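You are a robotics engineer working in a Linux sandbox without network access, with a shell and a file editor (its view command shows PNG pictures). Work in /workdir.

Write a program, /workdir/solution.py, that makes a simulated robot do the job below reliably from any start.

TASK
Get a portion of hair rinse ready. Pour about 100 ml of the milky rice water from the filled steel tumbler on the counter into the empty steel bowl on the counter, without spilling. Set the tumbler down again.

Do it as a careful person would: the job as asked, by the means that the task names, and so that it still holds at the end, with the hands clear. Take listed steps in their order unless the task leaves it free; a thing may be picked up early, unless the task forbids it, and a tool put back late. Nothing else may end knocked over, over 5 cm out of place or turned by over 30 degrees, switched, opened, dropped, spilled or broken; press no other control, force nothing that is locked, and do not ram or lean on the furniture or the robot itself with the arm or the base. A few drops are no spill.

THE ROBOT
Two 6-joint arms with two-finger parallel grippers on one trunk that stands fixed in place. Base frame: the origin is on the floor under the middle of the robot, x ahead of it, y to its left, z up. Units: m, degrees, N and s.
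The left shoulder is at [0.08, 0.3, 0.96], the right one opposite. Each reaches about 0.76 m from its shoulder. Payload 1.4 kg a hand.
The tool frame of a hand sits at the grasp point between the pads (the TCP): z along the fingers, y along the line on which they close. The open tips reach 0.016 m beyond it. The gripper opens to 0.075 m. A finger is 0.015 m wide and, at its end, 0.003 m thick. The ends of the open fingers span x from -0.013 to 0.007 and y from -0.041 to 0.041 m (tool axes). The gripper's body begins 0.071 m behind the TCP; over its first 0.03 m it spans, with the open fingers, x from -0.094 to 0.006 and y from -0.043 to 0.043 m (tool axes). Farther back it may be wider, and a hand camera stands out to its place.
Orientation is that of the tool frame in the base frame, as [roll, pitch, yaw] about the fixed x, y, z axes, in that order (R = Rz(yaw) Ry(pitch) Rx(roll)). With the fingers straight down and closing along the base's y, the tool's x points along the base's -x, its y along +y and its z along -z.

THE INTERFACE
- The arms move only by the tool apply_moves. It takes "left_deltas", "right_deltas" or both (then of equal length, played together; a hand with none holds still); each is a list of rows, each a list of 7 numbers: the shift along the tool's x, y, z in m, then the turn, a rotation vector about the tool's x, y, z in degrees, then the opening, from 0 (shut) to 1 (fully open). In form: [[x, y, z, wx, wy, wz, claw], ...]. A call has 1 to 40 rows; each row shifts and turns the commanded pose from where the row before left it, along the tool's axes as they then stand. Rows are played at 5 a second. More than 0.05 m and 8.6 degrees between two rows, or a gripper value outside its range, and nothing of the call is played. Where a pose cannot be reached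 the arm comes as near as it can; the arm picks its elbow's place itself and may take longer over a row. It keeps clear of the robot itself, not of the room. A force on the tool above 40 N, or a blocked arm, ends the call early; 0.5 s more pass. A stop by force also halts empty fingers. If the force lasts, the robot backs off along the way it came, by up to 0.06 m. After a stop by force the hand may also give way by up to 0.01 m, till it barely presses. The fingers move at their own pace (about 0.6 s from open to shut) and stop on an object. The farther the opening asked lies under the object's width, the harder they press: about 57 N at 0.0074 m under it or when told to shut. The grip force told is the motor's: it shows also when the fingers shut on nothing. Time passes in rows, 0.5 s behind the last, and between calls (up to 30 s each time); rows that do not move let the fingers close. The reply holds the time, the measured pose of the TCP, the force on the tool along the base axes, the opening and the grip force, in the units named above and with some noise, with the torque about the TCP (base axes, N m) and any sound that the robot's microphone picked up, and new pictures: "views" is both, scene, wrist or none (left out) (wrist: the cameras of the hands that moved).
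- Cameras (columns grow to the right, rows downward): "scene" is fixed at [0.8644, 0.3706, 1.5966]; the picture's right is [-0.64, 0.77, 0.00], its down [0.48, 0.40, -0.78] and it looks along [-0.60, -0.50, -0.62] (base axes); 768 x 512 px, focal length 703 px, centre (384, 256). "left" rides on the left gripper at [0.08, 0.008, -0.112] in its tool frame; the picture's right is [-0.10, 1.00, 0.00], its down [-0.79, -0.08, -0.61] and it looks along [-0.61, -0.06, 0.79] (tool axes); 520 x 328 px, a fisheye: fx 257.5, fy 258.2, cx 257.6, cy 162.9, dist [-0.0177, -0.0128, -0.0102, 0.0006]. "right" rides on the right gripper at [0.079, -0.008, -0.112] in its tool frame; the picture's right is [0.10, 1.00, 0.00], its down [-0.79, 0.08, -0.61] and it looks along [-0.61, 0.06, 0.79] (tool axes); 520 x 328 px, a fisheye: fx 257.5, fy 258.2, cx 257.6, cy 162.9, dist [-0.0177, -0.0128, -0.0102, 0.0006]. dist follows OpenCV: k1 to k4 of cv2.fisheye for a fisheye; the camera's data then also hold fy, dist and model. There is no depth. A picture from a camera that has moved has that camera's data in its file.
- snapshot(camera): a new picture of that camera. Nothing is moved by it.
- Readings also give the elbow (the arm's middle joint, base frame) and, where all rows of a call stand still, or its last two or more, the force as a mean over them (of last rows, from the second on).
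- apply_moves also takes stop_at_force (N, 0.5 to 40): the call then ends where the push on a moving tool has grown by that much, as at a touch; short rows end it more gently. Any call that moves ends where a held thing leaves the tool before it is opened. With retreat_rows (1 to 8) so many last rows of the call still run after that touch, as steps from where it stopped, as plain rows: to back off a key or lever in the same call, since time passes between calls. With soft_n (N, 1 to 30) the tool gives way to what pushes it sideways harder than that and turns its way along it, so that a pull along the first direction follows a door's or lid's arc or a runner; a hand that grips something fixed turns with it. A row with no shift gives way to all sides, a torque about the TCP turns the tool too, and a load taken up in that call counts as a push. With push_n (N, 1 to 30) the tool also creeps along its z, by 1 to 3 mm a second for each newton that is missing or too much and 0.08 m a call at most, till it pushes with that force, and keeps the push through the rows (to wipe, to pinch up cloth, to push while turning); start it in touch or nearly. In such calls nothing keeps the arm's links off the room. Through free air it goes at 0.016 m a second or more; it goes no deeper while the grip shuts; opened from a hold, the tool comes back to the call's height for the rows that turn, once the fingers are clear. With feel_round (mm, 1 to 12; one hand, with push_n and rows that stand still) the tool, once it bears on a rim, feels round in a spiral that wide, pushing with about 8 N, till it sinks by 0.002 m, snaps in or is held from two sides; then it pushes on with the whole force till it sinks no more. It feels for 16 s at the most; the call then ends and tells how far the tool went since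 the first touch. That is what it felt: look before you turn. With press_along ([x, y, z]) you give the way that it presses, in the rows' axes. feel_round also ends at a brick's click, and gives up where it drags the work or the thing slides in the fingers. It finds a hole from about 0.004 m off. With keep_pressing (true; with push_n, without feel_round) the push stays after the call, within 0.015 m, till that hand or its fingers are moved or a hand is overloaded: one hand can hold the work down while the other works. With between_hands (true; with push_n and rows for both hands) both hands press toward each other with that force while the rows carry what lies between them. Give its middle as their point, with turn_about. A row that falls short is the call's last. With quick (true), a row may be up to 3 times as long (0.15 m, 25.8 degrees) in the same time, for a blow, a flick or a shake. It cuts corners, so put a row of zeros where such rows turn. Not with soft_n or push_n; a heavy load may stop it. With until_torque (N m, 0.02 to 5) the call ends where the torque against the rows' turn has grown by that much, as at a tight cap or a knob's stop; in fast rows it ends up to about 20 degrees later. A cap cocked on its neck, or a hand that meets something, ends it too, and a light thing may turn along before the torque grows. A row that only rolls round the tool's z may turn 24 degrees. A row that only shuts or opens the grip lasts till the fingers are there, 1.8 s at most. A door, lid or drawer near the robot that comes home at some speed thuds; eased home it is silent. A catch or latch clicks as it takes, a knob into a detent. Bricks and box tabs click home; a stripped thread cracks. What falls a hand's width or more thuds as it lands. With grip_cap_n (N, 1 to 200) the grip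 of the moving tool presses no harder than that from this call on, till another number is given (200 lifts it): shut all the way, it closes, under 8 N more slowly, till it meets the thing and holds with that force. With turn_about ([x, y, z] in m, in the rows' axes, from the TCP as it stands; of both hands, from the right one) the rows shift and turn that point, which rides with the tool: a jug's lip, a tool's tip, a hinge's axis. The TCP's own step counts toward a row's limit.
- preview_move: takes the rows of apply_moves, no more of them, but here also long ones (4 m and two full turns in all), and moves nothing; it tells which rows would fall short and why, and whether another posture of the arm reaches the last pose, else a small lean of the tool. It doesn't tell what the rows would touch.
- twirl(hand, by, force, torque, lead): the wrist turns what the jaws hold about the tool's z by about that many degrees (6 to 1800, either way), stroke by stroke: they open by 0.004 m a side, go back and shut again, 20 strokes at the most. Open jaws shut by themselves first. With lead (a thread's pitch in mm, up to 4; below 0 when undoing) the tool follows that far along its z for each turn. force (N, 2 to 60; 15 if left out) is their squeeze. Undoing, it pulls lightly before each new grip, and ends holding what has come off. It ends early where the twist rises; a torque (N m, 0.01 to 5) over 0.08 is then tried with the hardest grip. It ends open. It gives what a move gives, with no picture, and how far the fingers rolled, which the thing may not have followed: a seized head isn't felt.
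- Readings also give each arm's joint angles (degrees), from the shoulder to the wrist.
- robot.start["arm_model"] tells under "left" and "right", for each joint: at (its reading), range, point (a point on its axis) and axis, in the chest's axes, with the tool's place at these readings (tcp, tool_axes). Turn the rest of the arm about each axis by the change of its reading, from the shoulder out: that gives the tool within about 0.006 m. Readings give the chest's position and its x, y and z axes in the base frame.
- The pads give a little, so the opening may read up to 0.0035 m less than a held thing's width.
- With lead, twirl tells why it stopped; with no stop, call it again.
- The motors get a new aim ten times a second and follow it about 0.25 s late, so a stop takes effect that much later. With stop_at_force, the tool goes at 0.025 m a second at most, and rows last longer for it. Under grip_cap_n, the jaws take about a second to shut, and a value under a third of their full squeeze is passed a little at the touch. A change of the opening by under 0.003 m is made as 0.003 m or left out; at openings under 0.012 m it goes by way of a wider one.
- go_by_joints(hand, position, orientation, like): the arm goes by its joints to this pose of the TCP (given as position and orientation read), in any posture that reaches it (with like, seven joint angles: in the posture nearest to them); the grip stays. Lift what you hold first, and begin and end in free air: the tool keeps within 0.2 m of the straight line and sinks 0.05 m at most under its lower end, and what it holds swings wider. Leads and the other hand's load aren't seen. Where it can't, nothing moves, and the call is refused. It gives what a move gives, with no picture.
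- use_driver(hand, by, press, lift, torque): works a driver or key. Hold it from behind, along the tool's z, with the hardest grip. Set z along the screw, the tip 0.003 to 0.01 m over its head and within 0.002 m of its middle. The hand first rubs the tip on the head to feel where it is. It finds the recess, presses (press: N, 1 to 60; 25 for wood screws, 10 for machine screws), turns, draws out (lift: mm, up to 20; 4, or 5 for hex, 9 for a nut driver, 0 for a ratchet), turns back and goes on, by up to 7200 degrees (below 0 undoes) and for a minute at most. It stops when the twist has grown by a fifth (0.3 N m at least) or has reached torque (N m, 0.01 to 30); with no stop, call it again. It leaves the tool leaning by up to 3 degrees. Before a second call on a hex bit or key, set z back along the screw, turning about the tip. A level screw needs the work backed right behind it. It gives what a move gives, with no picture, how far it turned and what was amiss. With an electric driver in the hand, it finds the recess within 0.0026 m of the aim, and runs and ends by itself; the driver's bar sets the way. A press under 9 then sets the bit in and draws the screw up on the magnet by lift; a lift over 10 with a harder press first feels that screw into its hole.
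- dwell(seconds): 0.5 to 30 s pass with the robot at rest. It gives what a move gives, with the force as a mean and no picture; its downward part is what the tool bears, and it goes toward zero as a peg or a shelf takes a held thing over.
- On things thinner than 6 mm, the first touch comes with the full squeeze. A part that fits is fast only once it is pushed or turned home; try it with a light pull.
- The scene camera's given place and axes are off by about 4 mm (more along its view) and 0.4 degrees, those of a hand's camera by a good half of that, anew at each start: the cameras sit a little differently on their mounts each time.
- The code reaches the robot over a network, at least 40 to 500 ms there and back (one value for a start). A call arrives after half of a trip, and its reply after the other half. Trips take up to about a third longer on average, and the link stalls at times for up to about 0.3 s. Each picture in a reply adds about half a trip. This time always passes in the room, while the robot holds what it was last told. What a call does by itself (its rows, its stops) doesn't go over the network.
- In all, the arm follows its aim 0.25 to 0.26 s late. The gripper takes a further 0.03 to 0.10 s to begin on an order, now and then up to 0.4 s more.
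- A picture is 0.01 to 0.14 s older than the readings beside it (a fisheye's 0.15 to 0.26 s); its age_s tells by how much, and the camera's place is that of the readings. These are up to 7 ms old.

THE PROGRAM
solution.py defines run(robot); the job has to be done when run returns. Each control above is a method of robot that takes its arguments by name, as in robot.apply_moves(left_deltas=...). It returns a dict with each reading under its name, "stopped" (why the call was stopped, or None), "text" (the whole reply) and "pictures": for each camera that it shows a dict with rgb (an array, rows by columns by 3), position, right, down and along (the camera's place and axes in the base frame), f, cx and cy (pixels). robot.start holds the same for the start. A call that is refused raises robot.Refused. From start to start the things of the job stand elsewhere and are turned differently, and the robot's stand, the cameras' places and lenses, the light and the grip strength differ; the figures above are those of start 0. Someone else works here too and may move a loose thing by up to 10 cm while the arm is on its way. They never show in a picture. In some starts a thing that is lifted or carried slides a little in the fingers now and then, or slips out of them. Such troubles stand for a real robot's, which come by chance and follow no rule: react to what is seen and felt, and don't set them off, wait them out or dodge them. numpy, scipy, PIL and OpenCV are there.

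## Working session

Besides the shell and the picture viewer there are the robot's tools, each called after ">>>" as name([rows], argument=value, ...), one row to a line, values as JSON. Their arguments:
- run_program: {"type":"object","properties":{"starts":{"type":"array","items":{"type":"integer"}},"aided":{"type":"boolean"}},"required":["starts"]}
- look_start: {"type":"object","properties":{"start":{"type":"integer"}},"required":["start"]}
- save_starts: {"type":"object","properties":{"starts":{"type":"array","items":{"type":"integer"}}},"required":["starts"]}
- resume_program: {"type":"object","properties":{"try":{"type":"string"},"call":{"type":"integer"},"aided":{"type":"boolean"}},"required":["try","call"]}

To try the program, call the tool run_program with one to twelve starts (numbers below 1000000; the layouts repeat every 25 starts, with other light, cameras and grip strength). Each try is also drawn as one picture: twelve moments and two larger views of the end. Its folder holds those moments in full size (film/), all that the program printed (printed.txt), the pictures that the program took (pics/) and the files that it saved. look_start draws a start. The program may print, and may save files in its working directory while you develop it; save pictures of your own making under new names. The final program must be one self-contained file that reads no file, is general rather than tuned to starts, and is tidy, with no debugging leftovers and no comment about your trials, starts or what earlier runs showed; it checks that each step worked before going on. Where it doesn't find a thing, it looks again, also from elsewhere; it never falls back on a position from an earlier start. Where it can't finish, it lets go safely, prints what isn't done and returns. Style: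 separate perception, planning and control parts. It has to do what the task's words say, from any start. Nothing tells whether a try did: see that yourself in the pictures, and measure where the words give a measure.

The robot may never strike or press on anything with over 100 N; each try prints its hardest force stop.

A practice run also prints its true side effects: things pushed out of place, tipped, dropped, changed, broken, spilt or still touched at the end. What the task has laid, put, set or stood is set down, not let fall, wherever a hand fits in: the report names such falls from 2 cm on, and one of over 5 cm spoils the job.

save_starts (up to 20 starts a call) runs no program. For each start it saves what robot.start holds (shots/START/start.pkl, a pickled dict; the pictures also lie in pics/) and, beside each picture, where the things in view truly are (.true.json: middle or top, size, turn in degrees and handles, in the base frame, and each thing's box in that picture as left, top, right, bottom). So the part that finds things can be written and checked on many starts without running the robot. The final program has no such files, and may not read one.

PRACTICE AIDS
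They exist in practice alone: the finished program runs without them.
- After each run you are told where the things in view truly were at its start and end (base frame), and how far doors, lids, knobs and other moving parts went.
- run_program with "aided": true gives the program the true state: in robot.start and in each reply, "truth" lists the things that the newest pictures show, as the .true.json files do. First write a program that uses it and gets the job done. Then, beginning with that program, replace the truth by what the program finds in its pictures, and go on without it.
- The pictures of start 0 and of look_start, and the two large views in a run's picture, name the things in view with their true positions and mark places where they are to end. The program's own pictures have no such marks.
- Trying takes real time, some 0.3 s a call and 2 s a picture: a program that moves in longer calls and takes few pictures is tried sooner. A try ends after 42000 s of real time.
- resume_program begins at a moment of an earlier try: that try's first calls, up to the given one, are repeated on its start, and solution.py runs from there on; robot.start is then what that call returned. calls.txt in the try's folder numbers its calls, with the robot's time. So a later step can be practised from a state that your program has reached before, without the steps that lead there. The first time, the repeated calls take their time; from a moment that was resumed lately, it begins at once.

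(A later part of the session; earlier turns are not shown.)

```bash
cd /workdir; sed -n 1,420p solution.py
```

```text
"""Pour about 100 ml of rice water from the steel tumbler into the steel bowl.

The vessels are found by their rims. The liquid line inside the tumbler tells how much it
holds, and its shape tells how far it has to be tilted to give up the portion. When it stands
on the counter again the line is read once more, and a short portion is topped up.

Units are metres, degrees, seconds and millilitres.
"""
from dataclasses import dataclass
from itertools import product

import cv2
import numpy as np
from scipy import ndimage
from scipy.optimize import least_squares
from scipy.spatial.transform import Rotation

# ======================================================================================
# Geometry and models
# ======================================================================================

PORTION = 100.0
COUNTER_HEIGHT = 0.88
UP = np.array([0.0, 0.0, 1.0])


class Trouble(Exception):
    """A step did not work."""


def unit(vector):
    return vector / (np.linalg.norm(vector, axis=-1, keepdims=True) + 1e-12)


def turn(axis, angle):
    """Rotation matrices about an axis, for one angle or an array of them."""
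    return Rotation.from_rotvec(np.radians(angle)[..., None] * unit(np.asarray(axis, float))).as_matrix()


def align(source, target):
    """The smallest rotation that takes one direction to another."""
    return turn(np.cross(source, target), angle_between(source, target))


def angle_between(a, b):
    return np.degrees(np.arctan2(np.linalg.norm(np.cross(a, b)), np.dot(a, b)))


def direction(heading):
    return np.array([np.cos(np.radians(heading)), np.sin(np.radians(heading)), 0.0])


def heading_of(vector):
    return np.degrees(np.arctan2(vector[1], vector[0]))


def spacing(a, b):
    """Horizontal distance."""
    return np.linalg.norm((a - b)[..., :2], axis=-1)


def circle(centre, radius, normal=UP, count=120):
    first = unit(np.cross([0.0, 1.0, 0.0], normal))
    angles = np.linspace(0, 2 * np.pi, count, endpoint=False)[:, None]
    return centre + radius * (np.cos(angles) * first + np.sin(angles) * np.cross(normal, first))


@dataclass(frozen=True)
class Pose:
    position: np.ndarray
    axes: np.ndarray

    def carry(self, points):
        """From this frame to the base frame."""
        return self.position + points @ self.axes.T

    def local(self, points):
        """From the base frame to this frame."""
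        return (points - self.position) @ self.axes

    def shifted(self, offset):
        return Pose(self.position + offset, self.axes)

    def swing_to(self, other):
        """The turn to another pose, as a rotation vector in this frame."""
        return Rotation.from_matrix(self.axes.T @ other.axes).as_rotvec(degrees=True)

    def toward(self, other, share):
        return Pose(self.position + share * (other.position - self.position),
                    self.axes @ Rotation.from_rotvec(share * self.swing_to(other), degrees=True).as_matrix())


@dataclass(frozen=True)
class Rim:
    """The mouth of a vessel: its centre and the direction in which it opens."""
    centre: np.ndarray
    normal: np.ndarray


@dataclass(frozen=True)
class Vessel:
    name: str
    radius: float
    height: float

    @property
    def top(self):
        return COUNTER_HEIGHT + self.height


TUMBLER = Vessel("tumbler", 0.036, 0.095)
BOWL = Vessel("bowl", 0.0678, 0.053)
TAPER = 0.094
SHEET = 0.0006
LIP_RADIUS = 0.0352
CAPACITY = 0.92e6  # millilitres that the tumbler takes for each cubic metre of its plain cone
CLING_ANGLE = 1.3  # the liquid clings to the lip as if the tilt were so much less


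def outer_radius(depth):
    """Of the tumbler's wall, so far under its rim."""
    return 0.0253 + TAPER * (TUMBLER.height - depth)


def inner_radius(depth):
    return outer_radius(depth) - SHEET


SLICE = 0.00025
DEPTHS = np.arange(SLICE / 2, TUMBLER.height - 0.001, SLICE)


def volume_under(depth):
    """What the upright tumbler holds when the liquid stands so far under its rim."""
    return CAPACITY * SLICE * np.sum(np.pi * inner_radius(DEPTHS[DEPTHS > depth]) ** 2)


def volume_kept(tilt):
    """What the tumbler can hold at this tilt."""
    radius = inner_radius(DEPTHS)
    shore = np.clip((LIP_RADIUS - DEPTHS / np.tan(np.radians(tilt))) / radius, -1, 1)
    return CAPACITY * SLICE * np.sum(radius ** 2 * (np.arccos(shore) - shore * np.sqrt(1 - shore ** 2)))


def tilt_keeping(volume):
    tilts = np.arange(90.0, 4.0, -1.0)
    return float(np.interp(volume, [volume_kept(tilt) for tilt in tilts], tilts))


def tumbler_points(mouth):
    depths = np.linspace(0, TUMBLER.height, 13)
    return np.vstack([circle(mouth.centre - depth * mouth.normal,
                             outer_radius(depth) if depth else TUMBLER.radius, mouth.normal, 16)
                      for depth in depths])


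def finger_points(opening, side):
    """Corners of a finger in the tool frame."""
    corners = np.array([[0.007, 0.0, 0.016], [-0.013, 0.0, 0.016], [0.007, 0.003, 0.016],
                        [-0.013, 0.003, 0.016], [0.013, 0.0, -0.03], [0.012, 0.015, -0.03],
                        [0.01, 0.02, -0.05], [0.006, 0.0, -0.071], [0.006, 0.025, -0.071],
                        [-0.06, 0.0, -0.071], [-0.06, 0.015, -0.071]])
    return (corners + [0, opening / 2, 0]) * [1, side, 1]


def hand_points(opening=0.075):
    """Corners of the fingers, the gripper's body, the camera and the wrist in the tool frame."""
    body = list(product((0.006, -0.044, -0.094), (-0.043, 0.043), (-0.071, -0.101)))
    camera = list(product((0.09,), (-0.018, 0.018), (-0.1, -0.125)))
    wrist = list(product((-0.004, -0.084), (-0.035, 0.035), (-0.2,)))
    return np.vstack([finger_points(opening, 1), finger_points(opening, -1), body, camera, wrist])


# ======================================================================================
# Perception
# ======================================================================================

class View:
    """A picture with its camera model."""

    def __init__(self, picture):
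        rgb = np.asarray(picture["rgb"])
        grey = cv2.cvtColor(rgb, cv2.COLOR_RGB2GRAY)
        blurred = cv2.GaussianBlur(rgb.astype(np.float32), (0, 0), 1.5)
        self.chroma = np.ptp(blurred, axis=2) / (blurred.max(2) + 25)
        self.grey = grey.astype(np.float32)
        self.shade = np.log(self.grey + 20)
        self.soft = cv2.GaussianBlur(self.shade, (0, 0), 1.0)
        self.eye = np.array(picture["position"], float)
        axes = np.column_stack([picture["right"], picture["down"], picture["along"]])
        self.axes = Rotation.from_matrix(axes).as_matrix()
        self.focal = np.array([picture["f"], picture.get("fy", picture["f"])])
        self.middle = np.array([picture["cx"], picture["cy"]]) - 0.5
        self.fisheye = picture.get("dist")
        self.clear = np.zeros(grey.shape, np.uint8)
        self.clear[3:-3, 3:-3] = 1
        if self.fisheye is not None:
            rows, columns = np.indices(grey.shape)
            self.clear[np.hypot(columns - self.middle[0], rows - self.middle[1]) > 0.97 * self.focal[0]] = 0

    def swing(self, rotation, pivot):
        """Correct the camera's pose by a rotation about a point."""
        self.eye = pivot + rotation @ (self.eye - pivot)
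        self.axes = rotation @ self.axes

    def project(self, points):
        local = (points - self.eye) @ self.axes
        if self.fisheye is None:
            return local[..., :2] / np.maximum(local[..., 2:], 1e-3) * self.focal + self.middle
        aside = np.maximum(np.hypot(local[..., 0], local[..., 1]), 1e-9)
        angle = np.minimum(np.arctan2(aside, local[..., 2]), 1.3)
        bent = angle * np.polyval([*self.fisheye[::-1], 1.0], angle ** 2)
        return local[..., :2] * (bent / aside)[..., None] * self.focal + self.middle

    def region(self, points):
        """The part of the picture that these points span, as a mask."""
        hull = cv2.convexHull(np.clip(self.project(points), -2000, 2000).astype(np.int32))
        return cv2.fillConvexPoly(np.zeros_like(self.clear), hull, 1) > 0

    def hide(self, points):
        self.clear[ndimage.binary_dilation(self.region(points), np.ones((3, 3)), 3)] = 0

    def hide_hand(self, tool, opening):
        for side in (-1, 1):
            self.hide(tool.carry(finger_points(opening, side)))
        body = product((0.006, -0.094), np.linspace(-0.05, 0.05, 5), (-0.071, -0.1))
        self.hide(tool.carry(np.array(list(body))))

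    def shows(self, pixels):
        return sample(self.clear, pixels, order=0) > 0


def sample(image, pixels, order=1):
    return ndimage.map_coordinates(image, [pixels[..., 1], pixels[..., 0]], order=order, mode="nearest")


def curve_normals(pixels):
    tangents = unit(np.gradient(pixels, axis=-2))
    return np.stack([tangents[..., 1], -tangents[..., 0]], -1)


def find_edges(view, pixels, normals, reach, either_sign=False):
    """Near each pixel, the step from bright to dark along its normal; and whether there is one."""
    offsets = np.arange(-reach - 1, reach + 1.01, 0.25)
    tangents = np.stack([-normals[:, 1], normals[:, 0]], 1)
    lines = pixels[:, None] + normals[:, None] * offsets[:, None]
    profile = np.mean([sample(view.grey, lines + tangents[:, None] * aside) for aside in (-1, 0, 1)], 0)
    fall = -4 * ndimage.gaussian_filter1d(profile, 2, axis=1, order=1)
    if either_sign:
        fall = np.abs(fall)
    contrast = fall / (ndimage.gaussian_filter1d(profile, 4, axis=1) + 30)
    best = 4 + np.argmax((contrast * np.exp(-0.5 * (offsets / reach) ** 2))[:, 4:-4], 1)
    each = np.arange(len(pixels))
    for _ in range(3):
        best = best + (fall[each, best + 1] > fall[each, best]) - (fall[each, best - 1] > fall[each, best])
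    before, peak, after = (fall[each, best + step] for step in (-1, 0, 1))
    fine = np.clip(0.5 * (before - after) / np.minimum(before - 2 * peak + after, -1e-6), -1, 1)
    edges = pixels + normals * (offsets[best] + 0.25 * fine)[:, None]
    return edges, (contrast[each, best] > 0.04) & view.shows(edges)


def backlit_edge(view, pixels, normals):
    """Which points round a rim lie on an unbroken step up to a lighter background.

    Such a step may show at either side of the rim's shiny bead.
    """
    bead = pixels - 0.6 * normals
    edges, found = find_edges(view, bead, -normals, 2.0)
    lighter = sample(view.soft, bead + 3.5 * normals) > sample(view.soft, bead - 3.5 * normals) + 0.04
    return ndimage.grey_opening(found & lighter & (np.linalg.norm(edges - bead, axis=1) < 1.4), 7, mode="wrap")


def nudged(rim, change):
    """A rim shifted by the first three numbers and tipped by the last two."""
    first = unit(np.cross([0.0, 1.0, 0.0], rim.normal))
    return Rim(rim.centre + change[:3],
               unit(rim.normal + change[3] * first + change[4] * np.cross(rim.normal, first)))


def ring_peaks(view, vessel, near, span, normal, step=0.0015):
    """Places in a plane where a bright disc as wide as the vessel's mouth shows, with scores."""
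    plane = Pose(near, align(UP, normal))
    ticks = [np.arange(-half, half, step) for half in np.broadcast_to(span, 2) + vessel.radius]
    grid = np.stack(np.meshgrid(*ticks, [0.0], indexing="ij"), -1)[:, :, 0]
    pixels = view.project(plane.carry(grid)).astype(np.float32)
    flat = cv2.remap(view.shade, pixels, None, cv2.INTER_LINEAR, borderMode=cv2.BORDER_REPLICATE)
    slopes = np.array(np.gradient(cv2.GaussianBlur(flat, (0, 0), 0.8)))
    slopes *= cv2.remap(view.clear, pixels, None, cv2.INTER_NEAREST) / (np.hypot(*slopes) + 0.03)
    size = int(vessel.radius / step) + 4
    spokes = np.mgrid[-size:size + 1, -size:size + 1]
    length = np.hypot(*spokes) + 1e-9
    band = np.exp(-0.5 * ((length - vessel.radius / step - 0.6) / 0.7) ** 2)
    score = -sum(cv2.filter2D(slope, -1, (band / band.sum() * spoke / length).astype(np.float32),
                              borderType=cv2.BORDER_CONSTANT) for slope, spoke in zip(slopes, spokes))
    tops = (score == ndimage.maximum_filter(score, 15)) & (score > 0.1) & np.all(np.abs(grid[..., :2]) <= span, -1)
    return list(zip(score[tops], plane.carry(grid[tops])))


def fit_rim(view, vessel, guess, tip_freedom):
    """Fit the vessel's rim to the edges near a guess.

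    Gives the rim and, for points all round it, which are in sight and which lie on an edge.
    """
    def drawn(change):
        rim = nudged(guess, change)
        return view.project(circle(rim.centre, vessel.radius, rim.normal))

    change = np.zeros(5)
    for reach in (6, 4, 2.5, 1.5, 1.5):
        pixels = drawn(change)
        normals = curve_normals(pixels)
        normals *= np.sign(np.sum(normals * (pixels - pixels.mean(0))))
        edges, found = find_edges(view, pixels, normals, reach)

        def misfit(trial):
            off = np.sum((drawn(trial) - edges) * normals, 1)[found]
            return np.r_[off, trial[:3] * 5, np.degrees(trial[3:]) * 0.3 / tip_freedom]

        change = least_squares(misfit, change, loss="cauchy", f_scale=reach / 4,
                               x_scale=[0.001] * 3 + [0.01] * 2, max_nfev=15).x
    pixels = drawn(change)
    on_edge = found & (np.abs(np.sum((pixels - edges) * normals, 1)) < 0.7)
    return nudged(guess, change), view.shows(pixels), on_edge | backlit_edge(view, pixels, normals)


def looks_like_steel(view, vessel, rim):
    """Whether a supposed vessel shows no colour, and its mouth is bright throughout."""
    foot = circle(rim.centre - vessel.height * rim.normal, 0.7 * vessel.radius, rim.normal)
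    body = view.region(np.vstack([circle(rim.centre, vessel.radius, rim.normal), foot])) & (view.clear > 0)
    mouth = view.region(circle(rim.centre, 0.85 * vessel.radius, rim.normal)) & (view.clear > 0)
    if not mouth.any():
        return False
    dark, bright = np.percentile(view.grey[mouth], [15, 85]) + 10
    return np.mean(view.chroma[body] > 0.3) < 0.12 and dark > 0.26 * bright


def find_rims(view, vessel, near, span, normal=UP, rise=0.018, tip=0.0, tip_freedom=6.0):
    """Rims of the vessel's size within span of a place, the best first.

    The place may be off by rise along the normal, and the normal by tip.
    """
    across = np.cross(near - view.eye, normal)
    peaks = []
    for lift in np.arange(-rise, rise + 1e-6, 0.006):
        for lean in np.arange(-tip, tip + 1e-6, 3.0):
            tipped = turn(across, lean) @ normal
            peaks += [(score, Rim(centre, tipped))
                      for score, centre in ring_peaks(view, vessel, near + lift * normal, span, tipped)]
    tried, rims = [], []
    for _, guess in sorted(peaks, key=lambda peak: -peak[0]):
        pixel = view.project(guess.centre)
        if any(np.linalg.norm(pixel - other) < 4 for other in tried):
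            continue
        tried.append(pixel)
        rim, in_sight, on_edge = fit_rim(view, vessel, guess, tip_freedom)
        if (on_edge.mean() > 0.3 and on_edge.sum() > 0.55 * in_sight.sum()
                and abs((rim.centre - near) @ normal) < rise + 0.05 * np.linalg.norm(rim.centre - view.eye)
                and angle_between(rim.normal, normal) < tip + 5 and looks_like_steel(view, vessel, rim)):
            rims.append((on_edge.mean(), rim))
        if len(tried) == 5:
            break
    return [rim for _, rim in sorted(rims, key=lambda entry: -entry[0])]


def scene_places(view, vessel):
    """Where on the counter, within the arms' reach, the fixed camera shows such a vessel."""
    rims = find_rims(view, vessel, np.array([0.53, 0.0, vessel.top]), (0.26, 0.52), rise=0.0, tip_freedom=0.5)
    sights = [rim.centre - view.eye for rim in rims
              if view.shows(view.project(circle(rim.centre, vessel.radius))).mean() > 0.7]
    return [view.eye + sight * (vessel.top - view.eye[2]) / sight[2] for sight in sights]


def lies_within(view, tumbler, bowl):
    """Whether a supposed tumbler rim is only the bowl's rim, or a ring on its inside."""
    mouth = view.project(circle(bowl, BOWL.radius + 0.015)).astype(np.float32)
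    ring = view.project(circle(tumbler, TUMBLER.radius, count=20))
    return np.mean([cv2.pointPolygonTest(mouth, tuple(pixel), False) > 0 for pixel in ring]) > 0.7


def liquid_line_evidence(view, rim):
    """For each of DEPTHS, how sharp a level line runs along the tumbler's far wall there."""
    to_eye = view.eye - rim.centre
    away = -unit(to_eye - (to_eye @ rim.normal) * rim.normal)
    spokes = turn(rim.normal, np.linspace(-50, 50, 60)) @ away
    wall = (rim.centre - DEPTHS[:, None, None] * rim.normal + inner_radius(DEPTHS)[:, None, None] * spokes)
    sight = view.eye - wall
    exits = wall + sight * (DEPTHS[:, None] / (sight @ rim.normal))[..., None]
    pixels = view.project(wall)
    seen = (np.linalg.norm(exits - rim.centre, axis=-1) < TUMBLER.radius - 0.0035) & view.shows(pixels)
    shade = ndimage.uniform_filter1d(sample(view.shade, pixels), 9, axis=1)
    slope = ndimage.gaussian_filter1d(shade, 2, axis=0, order=1)
    sharp = np.abs(slope - ndimage.gaussian_filter1d(slope, 10, axis=0))
    evidence = np.sum(np.sqrt(sharp / SLICE * 0.001) * seen, 1) / np.maximum(seen.sum(1), 25)
    return np.where(DEPTHS > 0.012, evidence, 0.0)


def liquid_depth(evidences):
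    """The depth of the liquid line from several pictures, and how many times it outdoes the next best."""
    evidences = [evidence - np.median(evidence[evidence > 0]) for evidence in evidences if evidence.any()]
    if not evidences:
        return None, 0.0
    total = sum(ndimage.maximum_filter1d(evidence, 13) for evidence in evidences)
    apart = np.abs(DEPTHS - DEPTHS[np.argmax(ndimage.gaussian_filter1d(total, 4))])
    near = np.where(apart < 0.006, evidences, -np.inf)
    telling = near[near.max(1) >= 0.3 * near.max()]
    return np.median(DEPTHS[telling.argmax(1)]), total.max() / max(total[apart > 0.008].max(), 1e-6)


def tumbler_outline(eye, centre, normal):
    """The curves that bound the tumbler for an eye under its rim: both sides, foot and rim.

    centre and normal may be stacks of poses.
    """
    centre, normal = centre[..., None, :], normal[..., None, :]
    height = np.sum((eye - centre) * normal, -1, keepdims=True)
    level = eye - centre - height * normal
    front = unit(level)
    aside = np.cross(normal, front)
    depths = np.linspace(0.01, TUMBLER.height - 0.004, 32)[:, None]
    radius = outer_radius(depths)
```

```bash
cd /workdir; sed -n 420,860p solution.py
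```

```text
    radius = outer_radius(depths)
    cosine = (radius + TAPER * (height + depths)) / np.linalg.norm(level, axis=-1, keepdims=True)
    curves = [centre - depths * normal + radius * (cosine * front + side * np.sqrt(1 - cosine ** 2) * aside)
              for side in (-1, 1)]
    angles = np.radians(np.linspace(-55, 55, 32))[:, None]
    arc = np.cos(angles) * front + np.sin(angles) * aside
    curves.append(centre - TUMBLER.height * normal + (outer_radius(TUMBLER.height) - 0.001) * arc)
    curves.append(centre + TUMBLER.radius * arc)
    return np.stack(curves, -3)


def outline_score(view, centre, normal, slack):
    """How well the tumbler's outline parts a smooth inside from its background, from 0 to 1.

    The outline may be off by slack pixels.
    """
    pixels = view.project(tumbler_outline(view.eye, centre, normal))
    outward = curve_normals(pixels)
    outward *= np.sign(np.sum(outward * (pixels - pixels.mean((-2, -3), keepdims=True)), -1, keepdims=True))
    step = sample(view.shade, pixels + slack * outward) - sample(view.shade, pixels - slack * outward)
    inside = sample(view.soft, pixels - (2 + slack) * outward)
    rough = ndimage.uniform_filter1d(np.abs(inside - ndimage.uniform_filter1d(inside, 5)), 7)
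    edge = np.tanh(np.abs(ndimage.uniform_filter1d(step, 3)) / 0.12) / (1 + (rough / 0.03) ** 2)
    shown = view.shows(pixels)
    return np.sum(edge * shown, (-1, -2)) / np.maximum(shown.sum((-1, -2)), 48)


def fit_tumbler(view, guess, aside, shifts, roll):
    """The tumbler's rim from its outline near a guess, and the fit's score.

    It may be shifted by about so much ahead, aside and along its axis, and rolled by about so
    much to the side. How it tips toward the camera hardly shows, and is kept as guessed.
    """
    aside = unit(aside - (aside @ guess.normal) * guess.normal)
    steps = np.array([np.cross(aside, guess.normal), aside, guess.normal]) * np.array(shifts)[:, None]

    def posed(change):
        normal = unit(guess.normal + np.radians(roll) * change[..., 3:] * aside)
        return guess.centre + change[..., :3] @ steps + (normal - guess.normal) * TUMBLER.height / 2, normal

    def drawn(change):
        return view.project(tumbler_outline(view.eye, *posed(change)))

    random = np.random.default_rng(0)
    changes = 1.2 * random.normal(size=(6000, 4))
    for stage, slack in enumerate((4, 3, 2.5, 2, 1.5, 1, 1, 1, 1)):
        scores = outline_score(view, *posed(changes), slack)
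        order = np.argsort(0.004 * np.sum(changes ** 2, 1) - scores)
        elite = changes[order[:60]]
        changes = np.vstack([elite, np.repeat(elite, 15, 0) + 0.3 * 0.7 ** stage * random.normal(size=(900, 4))])
    best = elite[0]
    for reach in (2.5, 1.5, 1.5):
        normals = curve_normals(drawn(best)).reshape(-1, 2)
        edges, found = find_edges(view, drawn(best).reshape(-1, 2), normals, reach, either_sign=True)

        def misfit(trial):
            return np.r_[np.sum((drawn(trial).reshape(-1, 2) - edges) * normals, 1)[found], 0.7 * trial]

        best = least_squares(misfit, best, loss="cauchy", f_scale=0.6).x
    return Rim(*posed(best)), scores[order[0]]


def standing_tumbler(view, place, heading):
    """Where the tumbler's rim is, seen from the side along a heading, or None.

    A fit near the expected place stands unless one farther off is clearly better.
    """
    guess, aside = Rim(place, UP), direction(heading + 90)
    near, near_score = fit_tumbler(view, guess, aside, (0.008, 0.005, 0.005), 1.0)
    far, far_score = fit_tumbler(view, guess, aside, (0.012, 0.012, 0.007), 1.5)
    rim, score = (far, far_score) if far_score > near_score + 0.04 else (near, near_score)
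    enough = np.interp(spacing(rim.centre, place), [0.008, 0.02], [0.52, 0.62])
    return rim.centre if score > enough and spacing(rim.centre, place) < 0.045 else None


# ======================================================================================
# Planning
# ======================================================================================

SIDES = {"right": 1, "left": -1}
JOINT_LOW = np.array([-148.0, -88.0, 2.0, -88.0, 2.0, -118.0])
JOINT_HIGH = np.array([173.0, 118.0, 175.0, 88.0, 178.0, 118.0])
LEVEL_HAND = np.array([[0.0, 0.0, 1.0], [0.0, 1.0, 0.0], [-1.0, 0.0, 0.0]])
ENOUGH_MARGIN = 0.012
LEAST_MARGIN = 0.004
GRASP_PITCH = 28.0
GRASP_DEPTH = 0.044
STAND_OFF = 0.06
RIM_CLEARANCE = 0.016
CARRY_CLEARANCE = 0.032
CARRY_HEIGHT = 0.02


def arm_base(side):
    return np.array([0.06, -0.3 * SIDES[side], 0.96])


def reach_margin(side, position, axes):
    """Room left to full stretch or to a joint's limit (1.5 mm a degree), for stacks of poses."""
    wrist = position - 0.166 * axes[..., 2] - 0.044 * axes[..., 0] - arm_base(side)
    swing = np.arctan2(wrist[..., 1], wrist[..., 0])
    local = np.swapaxes(turn(UP, np.degrees(swing)), -1, -2) @ axes
    slope = np.arctan2(-local[..., 2, 2], local[..., 0, 2])
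    upward = np.sin(slope)[..., None] * local[..., 0, :] + np.cos(slope)[..., None] * local[..., 2, :]
    out = np.hypot(wrist[..., 0], wrist[..., 1]) - 0.02 - 0.074 * np.cos(slope)
    up = wrist[..., 2] + 0.074 * np.sin(slope)
    upper, fore, stretch = 0.264, np.hypot(0.245, 0.06), np.hypot(out, up)
    bend = np.arccos(np.clip((stretch ** 2 - upper ** 2 - fore ** 2) / (2 * upper * fore), -1, 1))
    shoulder = np.arctan2(out, up) - np.arctan2(fore * np.sin(bend), upper + fore * np.cos(bend))
    elbow = bend + np.arctan2(0.06, 0.245)
    mirror = SIDES[side]
    joints = np.degrees(np.stack([mirror * swing, shoulder, elbow, slope - shoulder - elbow + np.pi / 2,
                                  np.pi / 2 - mirror * np.arcsin(np.clip(local[..., 1, 2], -1, 1)),
                                  mirror * np.arctan2(upward[..., 1], -upward[..., 0])], -1))
    to_limits = np.minimum(joints - JOINT_LOW, JOINT_HIGH - joints).min(-1)
    return np.minimum(0.0015 * to_limits, upper + fore - stretch)


def path_margin(side, path):
    return reach_margin(side, np.array([pose.position for pose in path]),
                        np.array([pose.axes for pose in path])).min()


def hand_axes(heading, pitch, roll=0.0):
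    """Tool axes for fingers that point this way; unrolled, the camera is underneath."""
    return turn(UP, heading) @ turn([0, 1, 0], pitch) @ turn([1, 0, 0], roll) @ LEVEL_HAND


def gentle_shares(start, end, speed, turn_speed):
    """Shares of the way between two poses, at 5 a second, that set out and arrive gently."""
    distance, angle = np.linalg.norm(end.position - start.position), np.linalg.norm(start.swing_to(end))
    count = max(2, int(np.ceil(7.5 * max(distance / speed, angle / turn_speed))))
    times = np.arange(1, count + 1) / count
    return times * times * (3 - 2 * times)


def straight_path(start, end, speed=0.12, turn_speed=30.0):
    return [start.toward(end, share) for share in gentle_shares(start, end, speed, turn_speed)]


def ready_pose(side, heading):
    """High up and drawn in."""
    return Pose(arm_base(side) + 0.28 * direction(heading) + 0.14 * UP, hand_axes(heading, 60.0))


def parked_pose(side):
    return ready_pose(side, -35.0 * SIDES[side])


def free_route(side, start, end):
    """A path for the empty hand that the arm can follow and that stays above the vessels."""
    def lowest(pose):
        return pose.carry(hand_points())[:, 2].min()

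    floor = min(TUMBLER.top + 0.03, lowest(start), lowest(end)) - 0.005
    least_margin = min(0.002, path_margin(side, [start]) - 0.002)
    first, last = (ready_pose(side, heading_of(pose.position - arm_base(side))) for pose in (start, end))
    hump = start.toward(end, 0.5).shifted(0.03 * UP)
    for stops in ([], [hump], [first], [last], [first, last]):
        poses = [start, *stops, end]
        path = [pose for a, b in zip(poses, poses[1:]) for pose in straight_path(a, b, 0.2, 38.0)]
        if path_margin(side, path) > least_margin and min(map(lowest, path)) > floor:
            return path
    raise Trouble("there is no way for the hand to its next place")


def viewpoint(side, camera, target, elevation, distance):
    """A hand pose whose camera looks down on the target about so steeply, from about so far."""
    spots = np.radians([(0, 10), (0, 17), (-15, 17), (15, 17), (-28, 14), (28, 14), (-36, 8), (36, 8)])
    rays = np.c_[np.sin(spots[:, 0]) * np.cos(spots[:, 1]), -np.sin(spots[:, 1]),
                 np.cos(spots[:, 0]) * np.cos(spots[:, 1])] @ camera.axes.T
    veer, pitch, roll, spot, farther = np.array(list(product(
        (-15, 0, 15), range(10, 91, 5), range(-100, 101, 25), range(len(spots)), (0, 0.02, 0.04, 0.07, 0.11)))).T
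    axes = hand_axes(heading_of(target - arm_base(side)) + veer, pitch, roll)
    sight = np.einsum("nij,nj->ni", axes, rays[spot.astype(int)])
    position = target - (distance + farther)[:, None] * sight - axes @ camera.position
    lowest = position[:, 2] + (axes[:, 2] @ hand_points().T).min(1)
    cost = (np.abs(np.degrees(np.arcsin(-sight[:, 2])) - elevation) + 120 * farther + 0.06 * np.abs(roll)
            + 0.05 * np.abs(veer) + 3 * np.abs(spots[spot.astype(int), 0]))
    cost[(reach_margin(side, position, axes) < 0.02) | (lowest < TUMBLER.top + 0.038)] = np.inf
    best = np.argmin(cost)
    if np.isinf(cost[best]):
        raise Trouble("the camera cannot be brought to look there")
    return Pose(position[best], axes[best])


def grasp_pose(tumbler, heading):
    """From the side, with the camera between hand and counter."""
    return Pose(tumbler - GRASP_DEPTH * UP, hand_axes(heading, GRASP_PITCH))


def upright_axes(mouth, heading):
    """Tool axes that keep the tumbler upright; mouth is its rim in the tool frame."""
    axes = align(mouth.normal, UP)
    return turn(UP, heading - heading_of(axes[:, 2])) @ axes


def standing_pose(mouth, tumbler, heading):
    axes = upright_axes(mouth, heading)
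    return Pose(tumbler - axes @ mouth.centre, axes)


def sighting_pose(tumbler, heading):
    """On the way to the grasp, the last pose from which the whole rim shows."""
    return Pose(tumbler + 0.065 * UP - 0.06 * direction(heading), hand_axes(heading, 40.0))


def backed_off(grasp, rise=0.0):
    return grasp.shifted(rise * UP - STAND_OFF * direction(heading_of(grasp.axes[:, 2])))


def nominal_mouth():
    grasp = grasp_pose(np.zeros(3), 0.0)
    return Rim(grasp.local(np.zeros(3)), UP @ grasp.axes)


def laden_hand_points(mouth):
    return np.vstack([tumbler_points(mouth), hand_points(0.062)])


def at_carrying_height(pose, mouth, bowl, counter):
    """The pose raised or lowered so that the tumbler is low over the counter, but well over the bowl near it."""
    points = pose.carry(laden_hand_points(mouth))
    floor = np.interp(spacing(points, bowl) - BOWL.radius, [0.02, 0.1],
                      [bowl[2] + CARRY_CLEARANCE, counter + CARRY_HEIGHT])
    return pose.shifted(np.max(floor - points[:, 2]) * UP)


def carrying_path(side, start, end, mouth, bowl, counter, front):
    """A way at carrying height that bends away from the things at the counter's back, toward x = front."""
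    depths = np.array([pose.carry(mouth.centre)[0] for pose in (start, end)])
    behind = np.minimum(depths - min(*depths, front), 0.4 * spacing(start.position, end.position))
    for bend in (1.0, 0.5, 0.0):
        across = []
        for share in [0.0, *gentle_shares(start, end, 0.1, 22.0)]:
            weights = np.array([1 - share, share])
            pose = start.toward(end, share).shifted(-bend * behind @ (weights - weights ** 3) * direction(0))
            across.append(at_carrying_height(pose, mouth, bowl, counter))
        if path_margin(side, across) > min(ENOUGH_MARGIN, path_margin(side, [across[0], across[-1]]) - 0.002):
            break
    return straight_path(start, across[0], 0.07) + across[1:] + straight_path(across[-1], end, 0.07)


def taking_weight(aim):
    """The aim that just raises the tumbler; it allows for the soft joints giving under the load."""
    heading = heading_of(aim.axes[:, 2])
    return Pose(aim.position + 0.035 * UP + 0.006 * direction(heading), turn(direction(heading - 90), 3.0) @ aim.axes)


def bowl_clearance(points, bowl):
    return np.hypot(np.maximum(spacing(points, bowl) - BOWL.radius, 0), np.maximum(points[:, 2] - bowl[2], 0)).min()


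def plan_grasp(side, tumbler, bowl):
    """The best heading from which to take or put down the tumbler, and the margin that it leaves."""
    corners = hand_points()
    hand = np.vstack([corners, (corners[:, None] + corners).reshape(-1, 3)[::3] / 2])
    options = []
    for veer in range(-60, 61, 10):
        heading = heading_of(tumbler - arm_base(side)) + veer
        grasp = grasp_pose(tumbler, heading)
        low = [grasp, grasp.toward(backed_off(grasp), 0.5), backed_off(grasp)]
        lifted = at_carrying_height(grasp, nominal_mouth(), bowl, tumbler[2] - TUMBLER.height)
        high = [backed_off(grasp, 0.1), taking_weight(lifted), sighting_pose(tumbler, heading)]
        clearance = min(bowl_clearance(pose.carry(hand), bowl) for pose in low)
        margin = min(path_margin(side, low + high), clearance - 0.003, 0.03)
        options.append((margin - 0.0001 * abs(veer), margin, heading))
    _, margin, heading = max(options)
    return heading, margin


@dataclass(frozen=True)
class Pour:
    """A way to pour: where the hand points, and how far aside from that the tumbler tips."""
    heading: float
    aside: float

    def pose(self, mouth, bowl, tilt, high=0.0):
        """The hand's pose at this tilt.

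        With high at 0 the lip is as low over the bowl as is safe. While the wall is steep, the
        first liquid may run down it, so the foot is kept over the bowl too. With high at 1 the
        hand is drawn back to where its camera sees the bowl, and clears it wherever it stands.
        """
        onward = direction(self.heading + self.aside)
        tipping = turn(np.cross(UP, onward), tilt)
        axes = tipping @ upright_axes(mouth, self.heading)
        lip = axes @ mouth.centre + LIP_RADIUS * tipping @ onward
        past_middle = np.interp(tilt, [52, 68], [0.02, -0.005])
        position = bowl + past_middle * onward - lip
        points = Pose(position, axes).carry(laden_hand_points(mouth))
        outside = np.maximum(spacing(points, bowl) - BOWL.radius - 0.008, 0)
        low_lift = np.max(bowl[2] + np.maximum(RIM_CLEARANCE - outside, -0.02) - points[:, 2])
        high_lift = bowl[2] + CARRY_CLEARANCE - points[:, 2].min()
        drawn_back = (high_lift - low_lift) * UP - 0.03 * direction(self.heading) - (0.047 + past_middle) * onward
        return Pose(position + low_lift * UP + high * drawn_back, axes)


def pour_tilts(held, keep):
    """The tilts at which to look for the bowl, to come down over it, and to stop."""
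    onset = tilt_keeping(held)
    return float(np.clip(onset - 15, 0, 32)), onset - 7, tilt_keeping(keep)


def plan_pour(side, mouth, bowl, tilts, like=None):
    """The best way to pour with this arm, and the margin that it leaves.

    The tumbler tips sideways and forward, so that the stream passes in front of the fingers
    and the hand's camera sees the bowl.
    """
    options = []
    for veer, aside in product(range(-40, 41, 10), (-72, -60, -48, 48, 60, 72)):
        pour = Pour(heading_of(bowl - arm_base(side)) + veer, aside)
        poses = [pour.pose(mouth, bowl, tilt) for tilt in np.linspace(tilts[1], tilts[2] + 4, 3)]
        poses += [pour.pose(mouth, bowl, tilt, high=1) for tilt in (0.0, tilts[0])]
        margin = min(path_margin(side, poses), 0.03)
        awkward = abs(veer) + 5 * abs(abs(aside) - 60) + 10 * (aside * SIDES[side] < 0)
        if like is not None:
            awkward += abs(pour.heading - like.heading) + abs(aside - like.aside)
        options.append((margin - 0.0001 * awkward, margin, pour))
    _, margin, pour = max(options, key=lambda option: option[0])
    return pour, margin


def plan_arms(tumbler, bowl, tilts, enough):
    """Which arm takes the tumbler, and None if it also pours, else where it leaves it for the other.

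    One arm does both if that leaves enough margin.
    """
    grasps = {side: plan_grasp(side, tumbler, bowl)[1] for side in SIDES}
    pours = {side: plan_pour(side, nominal_mouth(), bowl, tilts)[1] for side in SIDES}
    side = max(SIDES, key=lambda each: min(grasps[each], pours[each]) - 0.01 * spacing(tumbler, arm_base(each)))
    direct = min(grasps[side], pours[side])
    taker, pourer = max(SIDES, key=grasps.get), max(SIDES, key=pours.get)
    if direct < enough and taker != pourer:
        onward = (bowl + (TUMBLER.height - BOWL.height) * UP - tumbler) / spacing(tumbler, bowl)
        spots = [tumbler + way * onward for way in np.arange(0, max(spacing(tumbler, bowl) - 0.15, 0.001), 0.02)]
        margins = [min(plan_grasp(each, spot, bowl)[1] for each in SIDES) for spot in spots]
        if min(max(margins), grasps[taker], pours[pourer]) > max(direct, LEAST_MARGIN):
            return taker, spots[np.argmax(margins)]
    if direct < LEAST_MARGIN:
        raise Trouble("the vessels are out of reach")
    return side, None


def plan_setting_down(side, wanted, bowl):
    """The free place nearest to the wanted one, no nearer to the counter's edge, and the heading for it."""
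    offsets = sorted(product((0, 0.03, 0.06), np.arange(-0.1, 0.101, 0.02), (0,)), key=np.linalg.norm)
    for spot in wanted + np.array(offsets):
        if spacing(spot, bowl) > BOWL.radius + TUMBLER.radius + 0.005:
            heading, margin = plan_grasp(side, spot, bowl)
            if margin > LEAST_MARGIN:
                return spot, heading
    return wanted, plan_grasp(side, wanted, bowl)[0]


# ======================================================================================
# Control
# ======================================================================================

class Arm:
    """One arm. Its poses and pictures are corrected for how far the hand truly leans from its reading."""

    def __init__(self, robot, side):
        self.robot, self.side = robot, side
        self.readings = dict(robot.start)
        self.lean = np.eye(3)
        self.aim = self.pose
        self.claw = 1.0
        view = View(robot.start["pictures"][side])
        self.camera = Pose(self.aim.local(view.eye), self.aim.axes.T @ view.axes)

    @property
    def pose(self):
        axes = Rotation.from_euler("xyz", self.readings[f"{self.side}_orientation"], degrees=True).as_matrix()
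        return Pose(np.array(self.readings[f"{self.side}_position"]), self.lean @ axes)

    @property
    def opening(self):
        return self.readings[f"{self.side}_width"]

    def relean(self, rotation):
        self.lean = rotation @ self.lean
        self.aim = Pose(self.aim.position, rotation @ self.aim.axes)

    def lean_toward(self, lean, share=1.0):
        self.relean(Rotation.from_rotvec(share * Rotation.from_matrix(lean @ self.lean.T).as_rotvec()).as_matrix())

    def level_by(self, rim):
        """Take a standing vessel's rim as level; gives where its centre then lies."""
        rotation = align(rim.normal, UP)
        self.relean(rotation)
        return self.pose.position + rotation @ (rim.centre - self.pose.position)

    def as_read(self, pose):
        return Pose(pose.position, self.lean.T @ pose.axes)

    def allowing_for_lag(self, target):
        """The aim that brings the hand to the target if it trails its aim as it does now."""
        pose = self.pose
        return Pose(target.position + self.aim.position - pose.position, self.aim.axes @ pose.axes.T @ target.axes)

    def within_reach(self, aim):
        """The aim, drawn a little toward the shoulder if it lies beyond full stretch."""
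        inward = -direction(heading_of(aim.position - arm_base(self.side)))
        nearer = (aim.shifted(way * inward) for way in np.arange(0, 0.05, 0.001))
        return next((pose for pose in nearer if path_margin(self.side, [self.as_read(pose)]) > 0.001), aim)

    def follow(self, path, rest=2):
        """Play a path of aims, five a second, and rest at its end for so many rows."""
        aims = [self.aim, *path] + [path[-1]] * rest
        poses = [self.as_read(aim) for aim in aims]
        if path_margin(self.side, poses) < min(0.0005, path_margin(self.side, poses[:1]) - 0.002):
            raise Trouble("a move is out of the arm's reach")
        rows = np.array([[*a.local(b.position), *a.swing_to(b), self.claw]
                         for a, b in zip(poses, poses[1:])]).tolist()
        for first in range(0, len(rows), 40):
            try:
                reply = self.robot.apply_moves(**{f"{self.side}_deltas": rows[first:first + 40]})
            except self.robot.Refused as refusal:
                raise Trouble(f"a move was refused: {refusal}") from refusal
            self.readings.update(reply)
            self.aim = aims[min(first + 40, len(rows))]
            if reply["stopped"]:
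                self.aim = self.pose
                raise Trouble(f"the arm was stopped: {reply['stopped']}")

    def move(self, target, speed=0.1, exact=False, rest=2):
        """Go straight to a pose; with exact, allow for the lag."""
        aim = self.allowing_for_lag(target) if exact else target
        self.follow(straight_path(self.aim, aim, speed), rest)

    def rise_to(self, height):
        if self.pose.position[2] < height:
            self.move(self.aim.shifted((height - self.pose.position[2]) * UP), rest=0)

    def travel(self, target):
        """Go to a pose with the empty hand, above the vessels."""
        route = free_route(self.side, self.as_read(self.aim), self.as_read(target))
        self.follow([Pose(pose.position, self.lean @ pose.axes) for pose in route])
```

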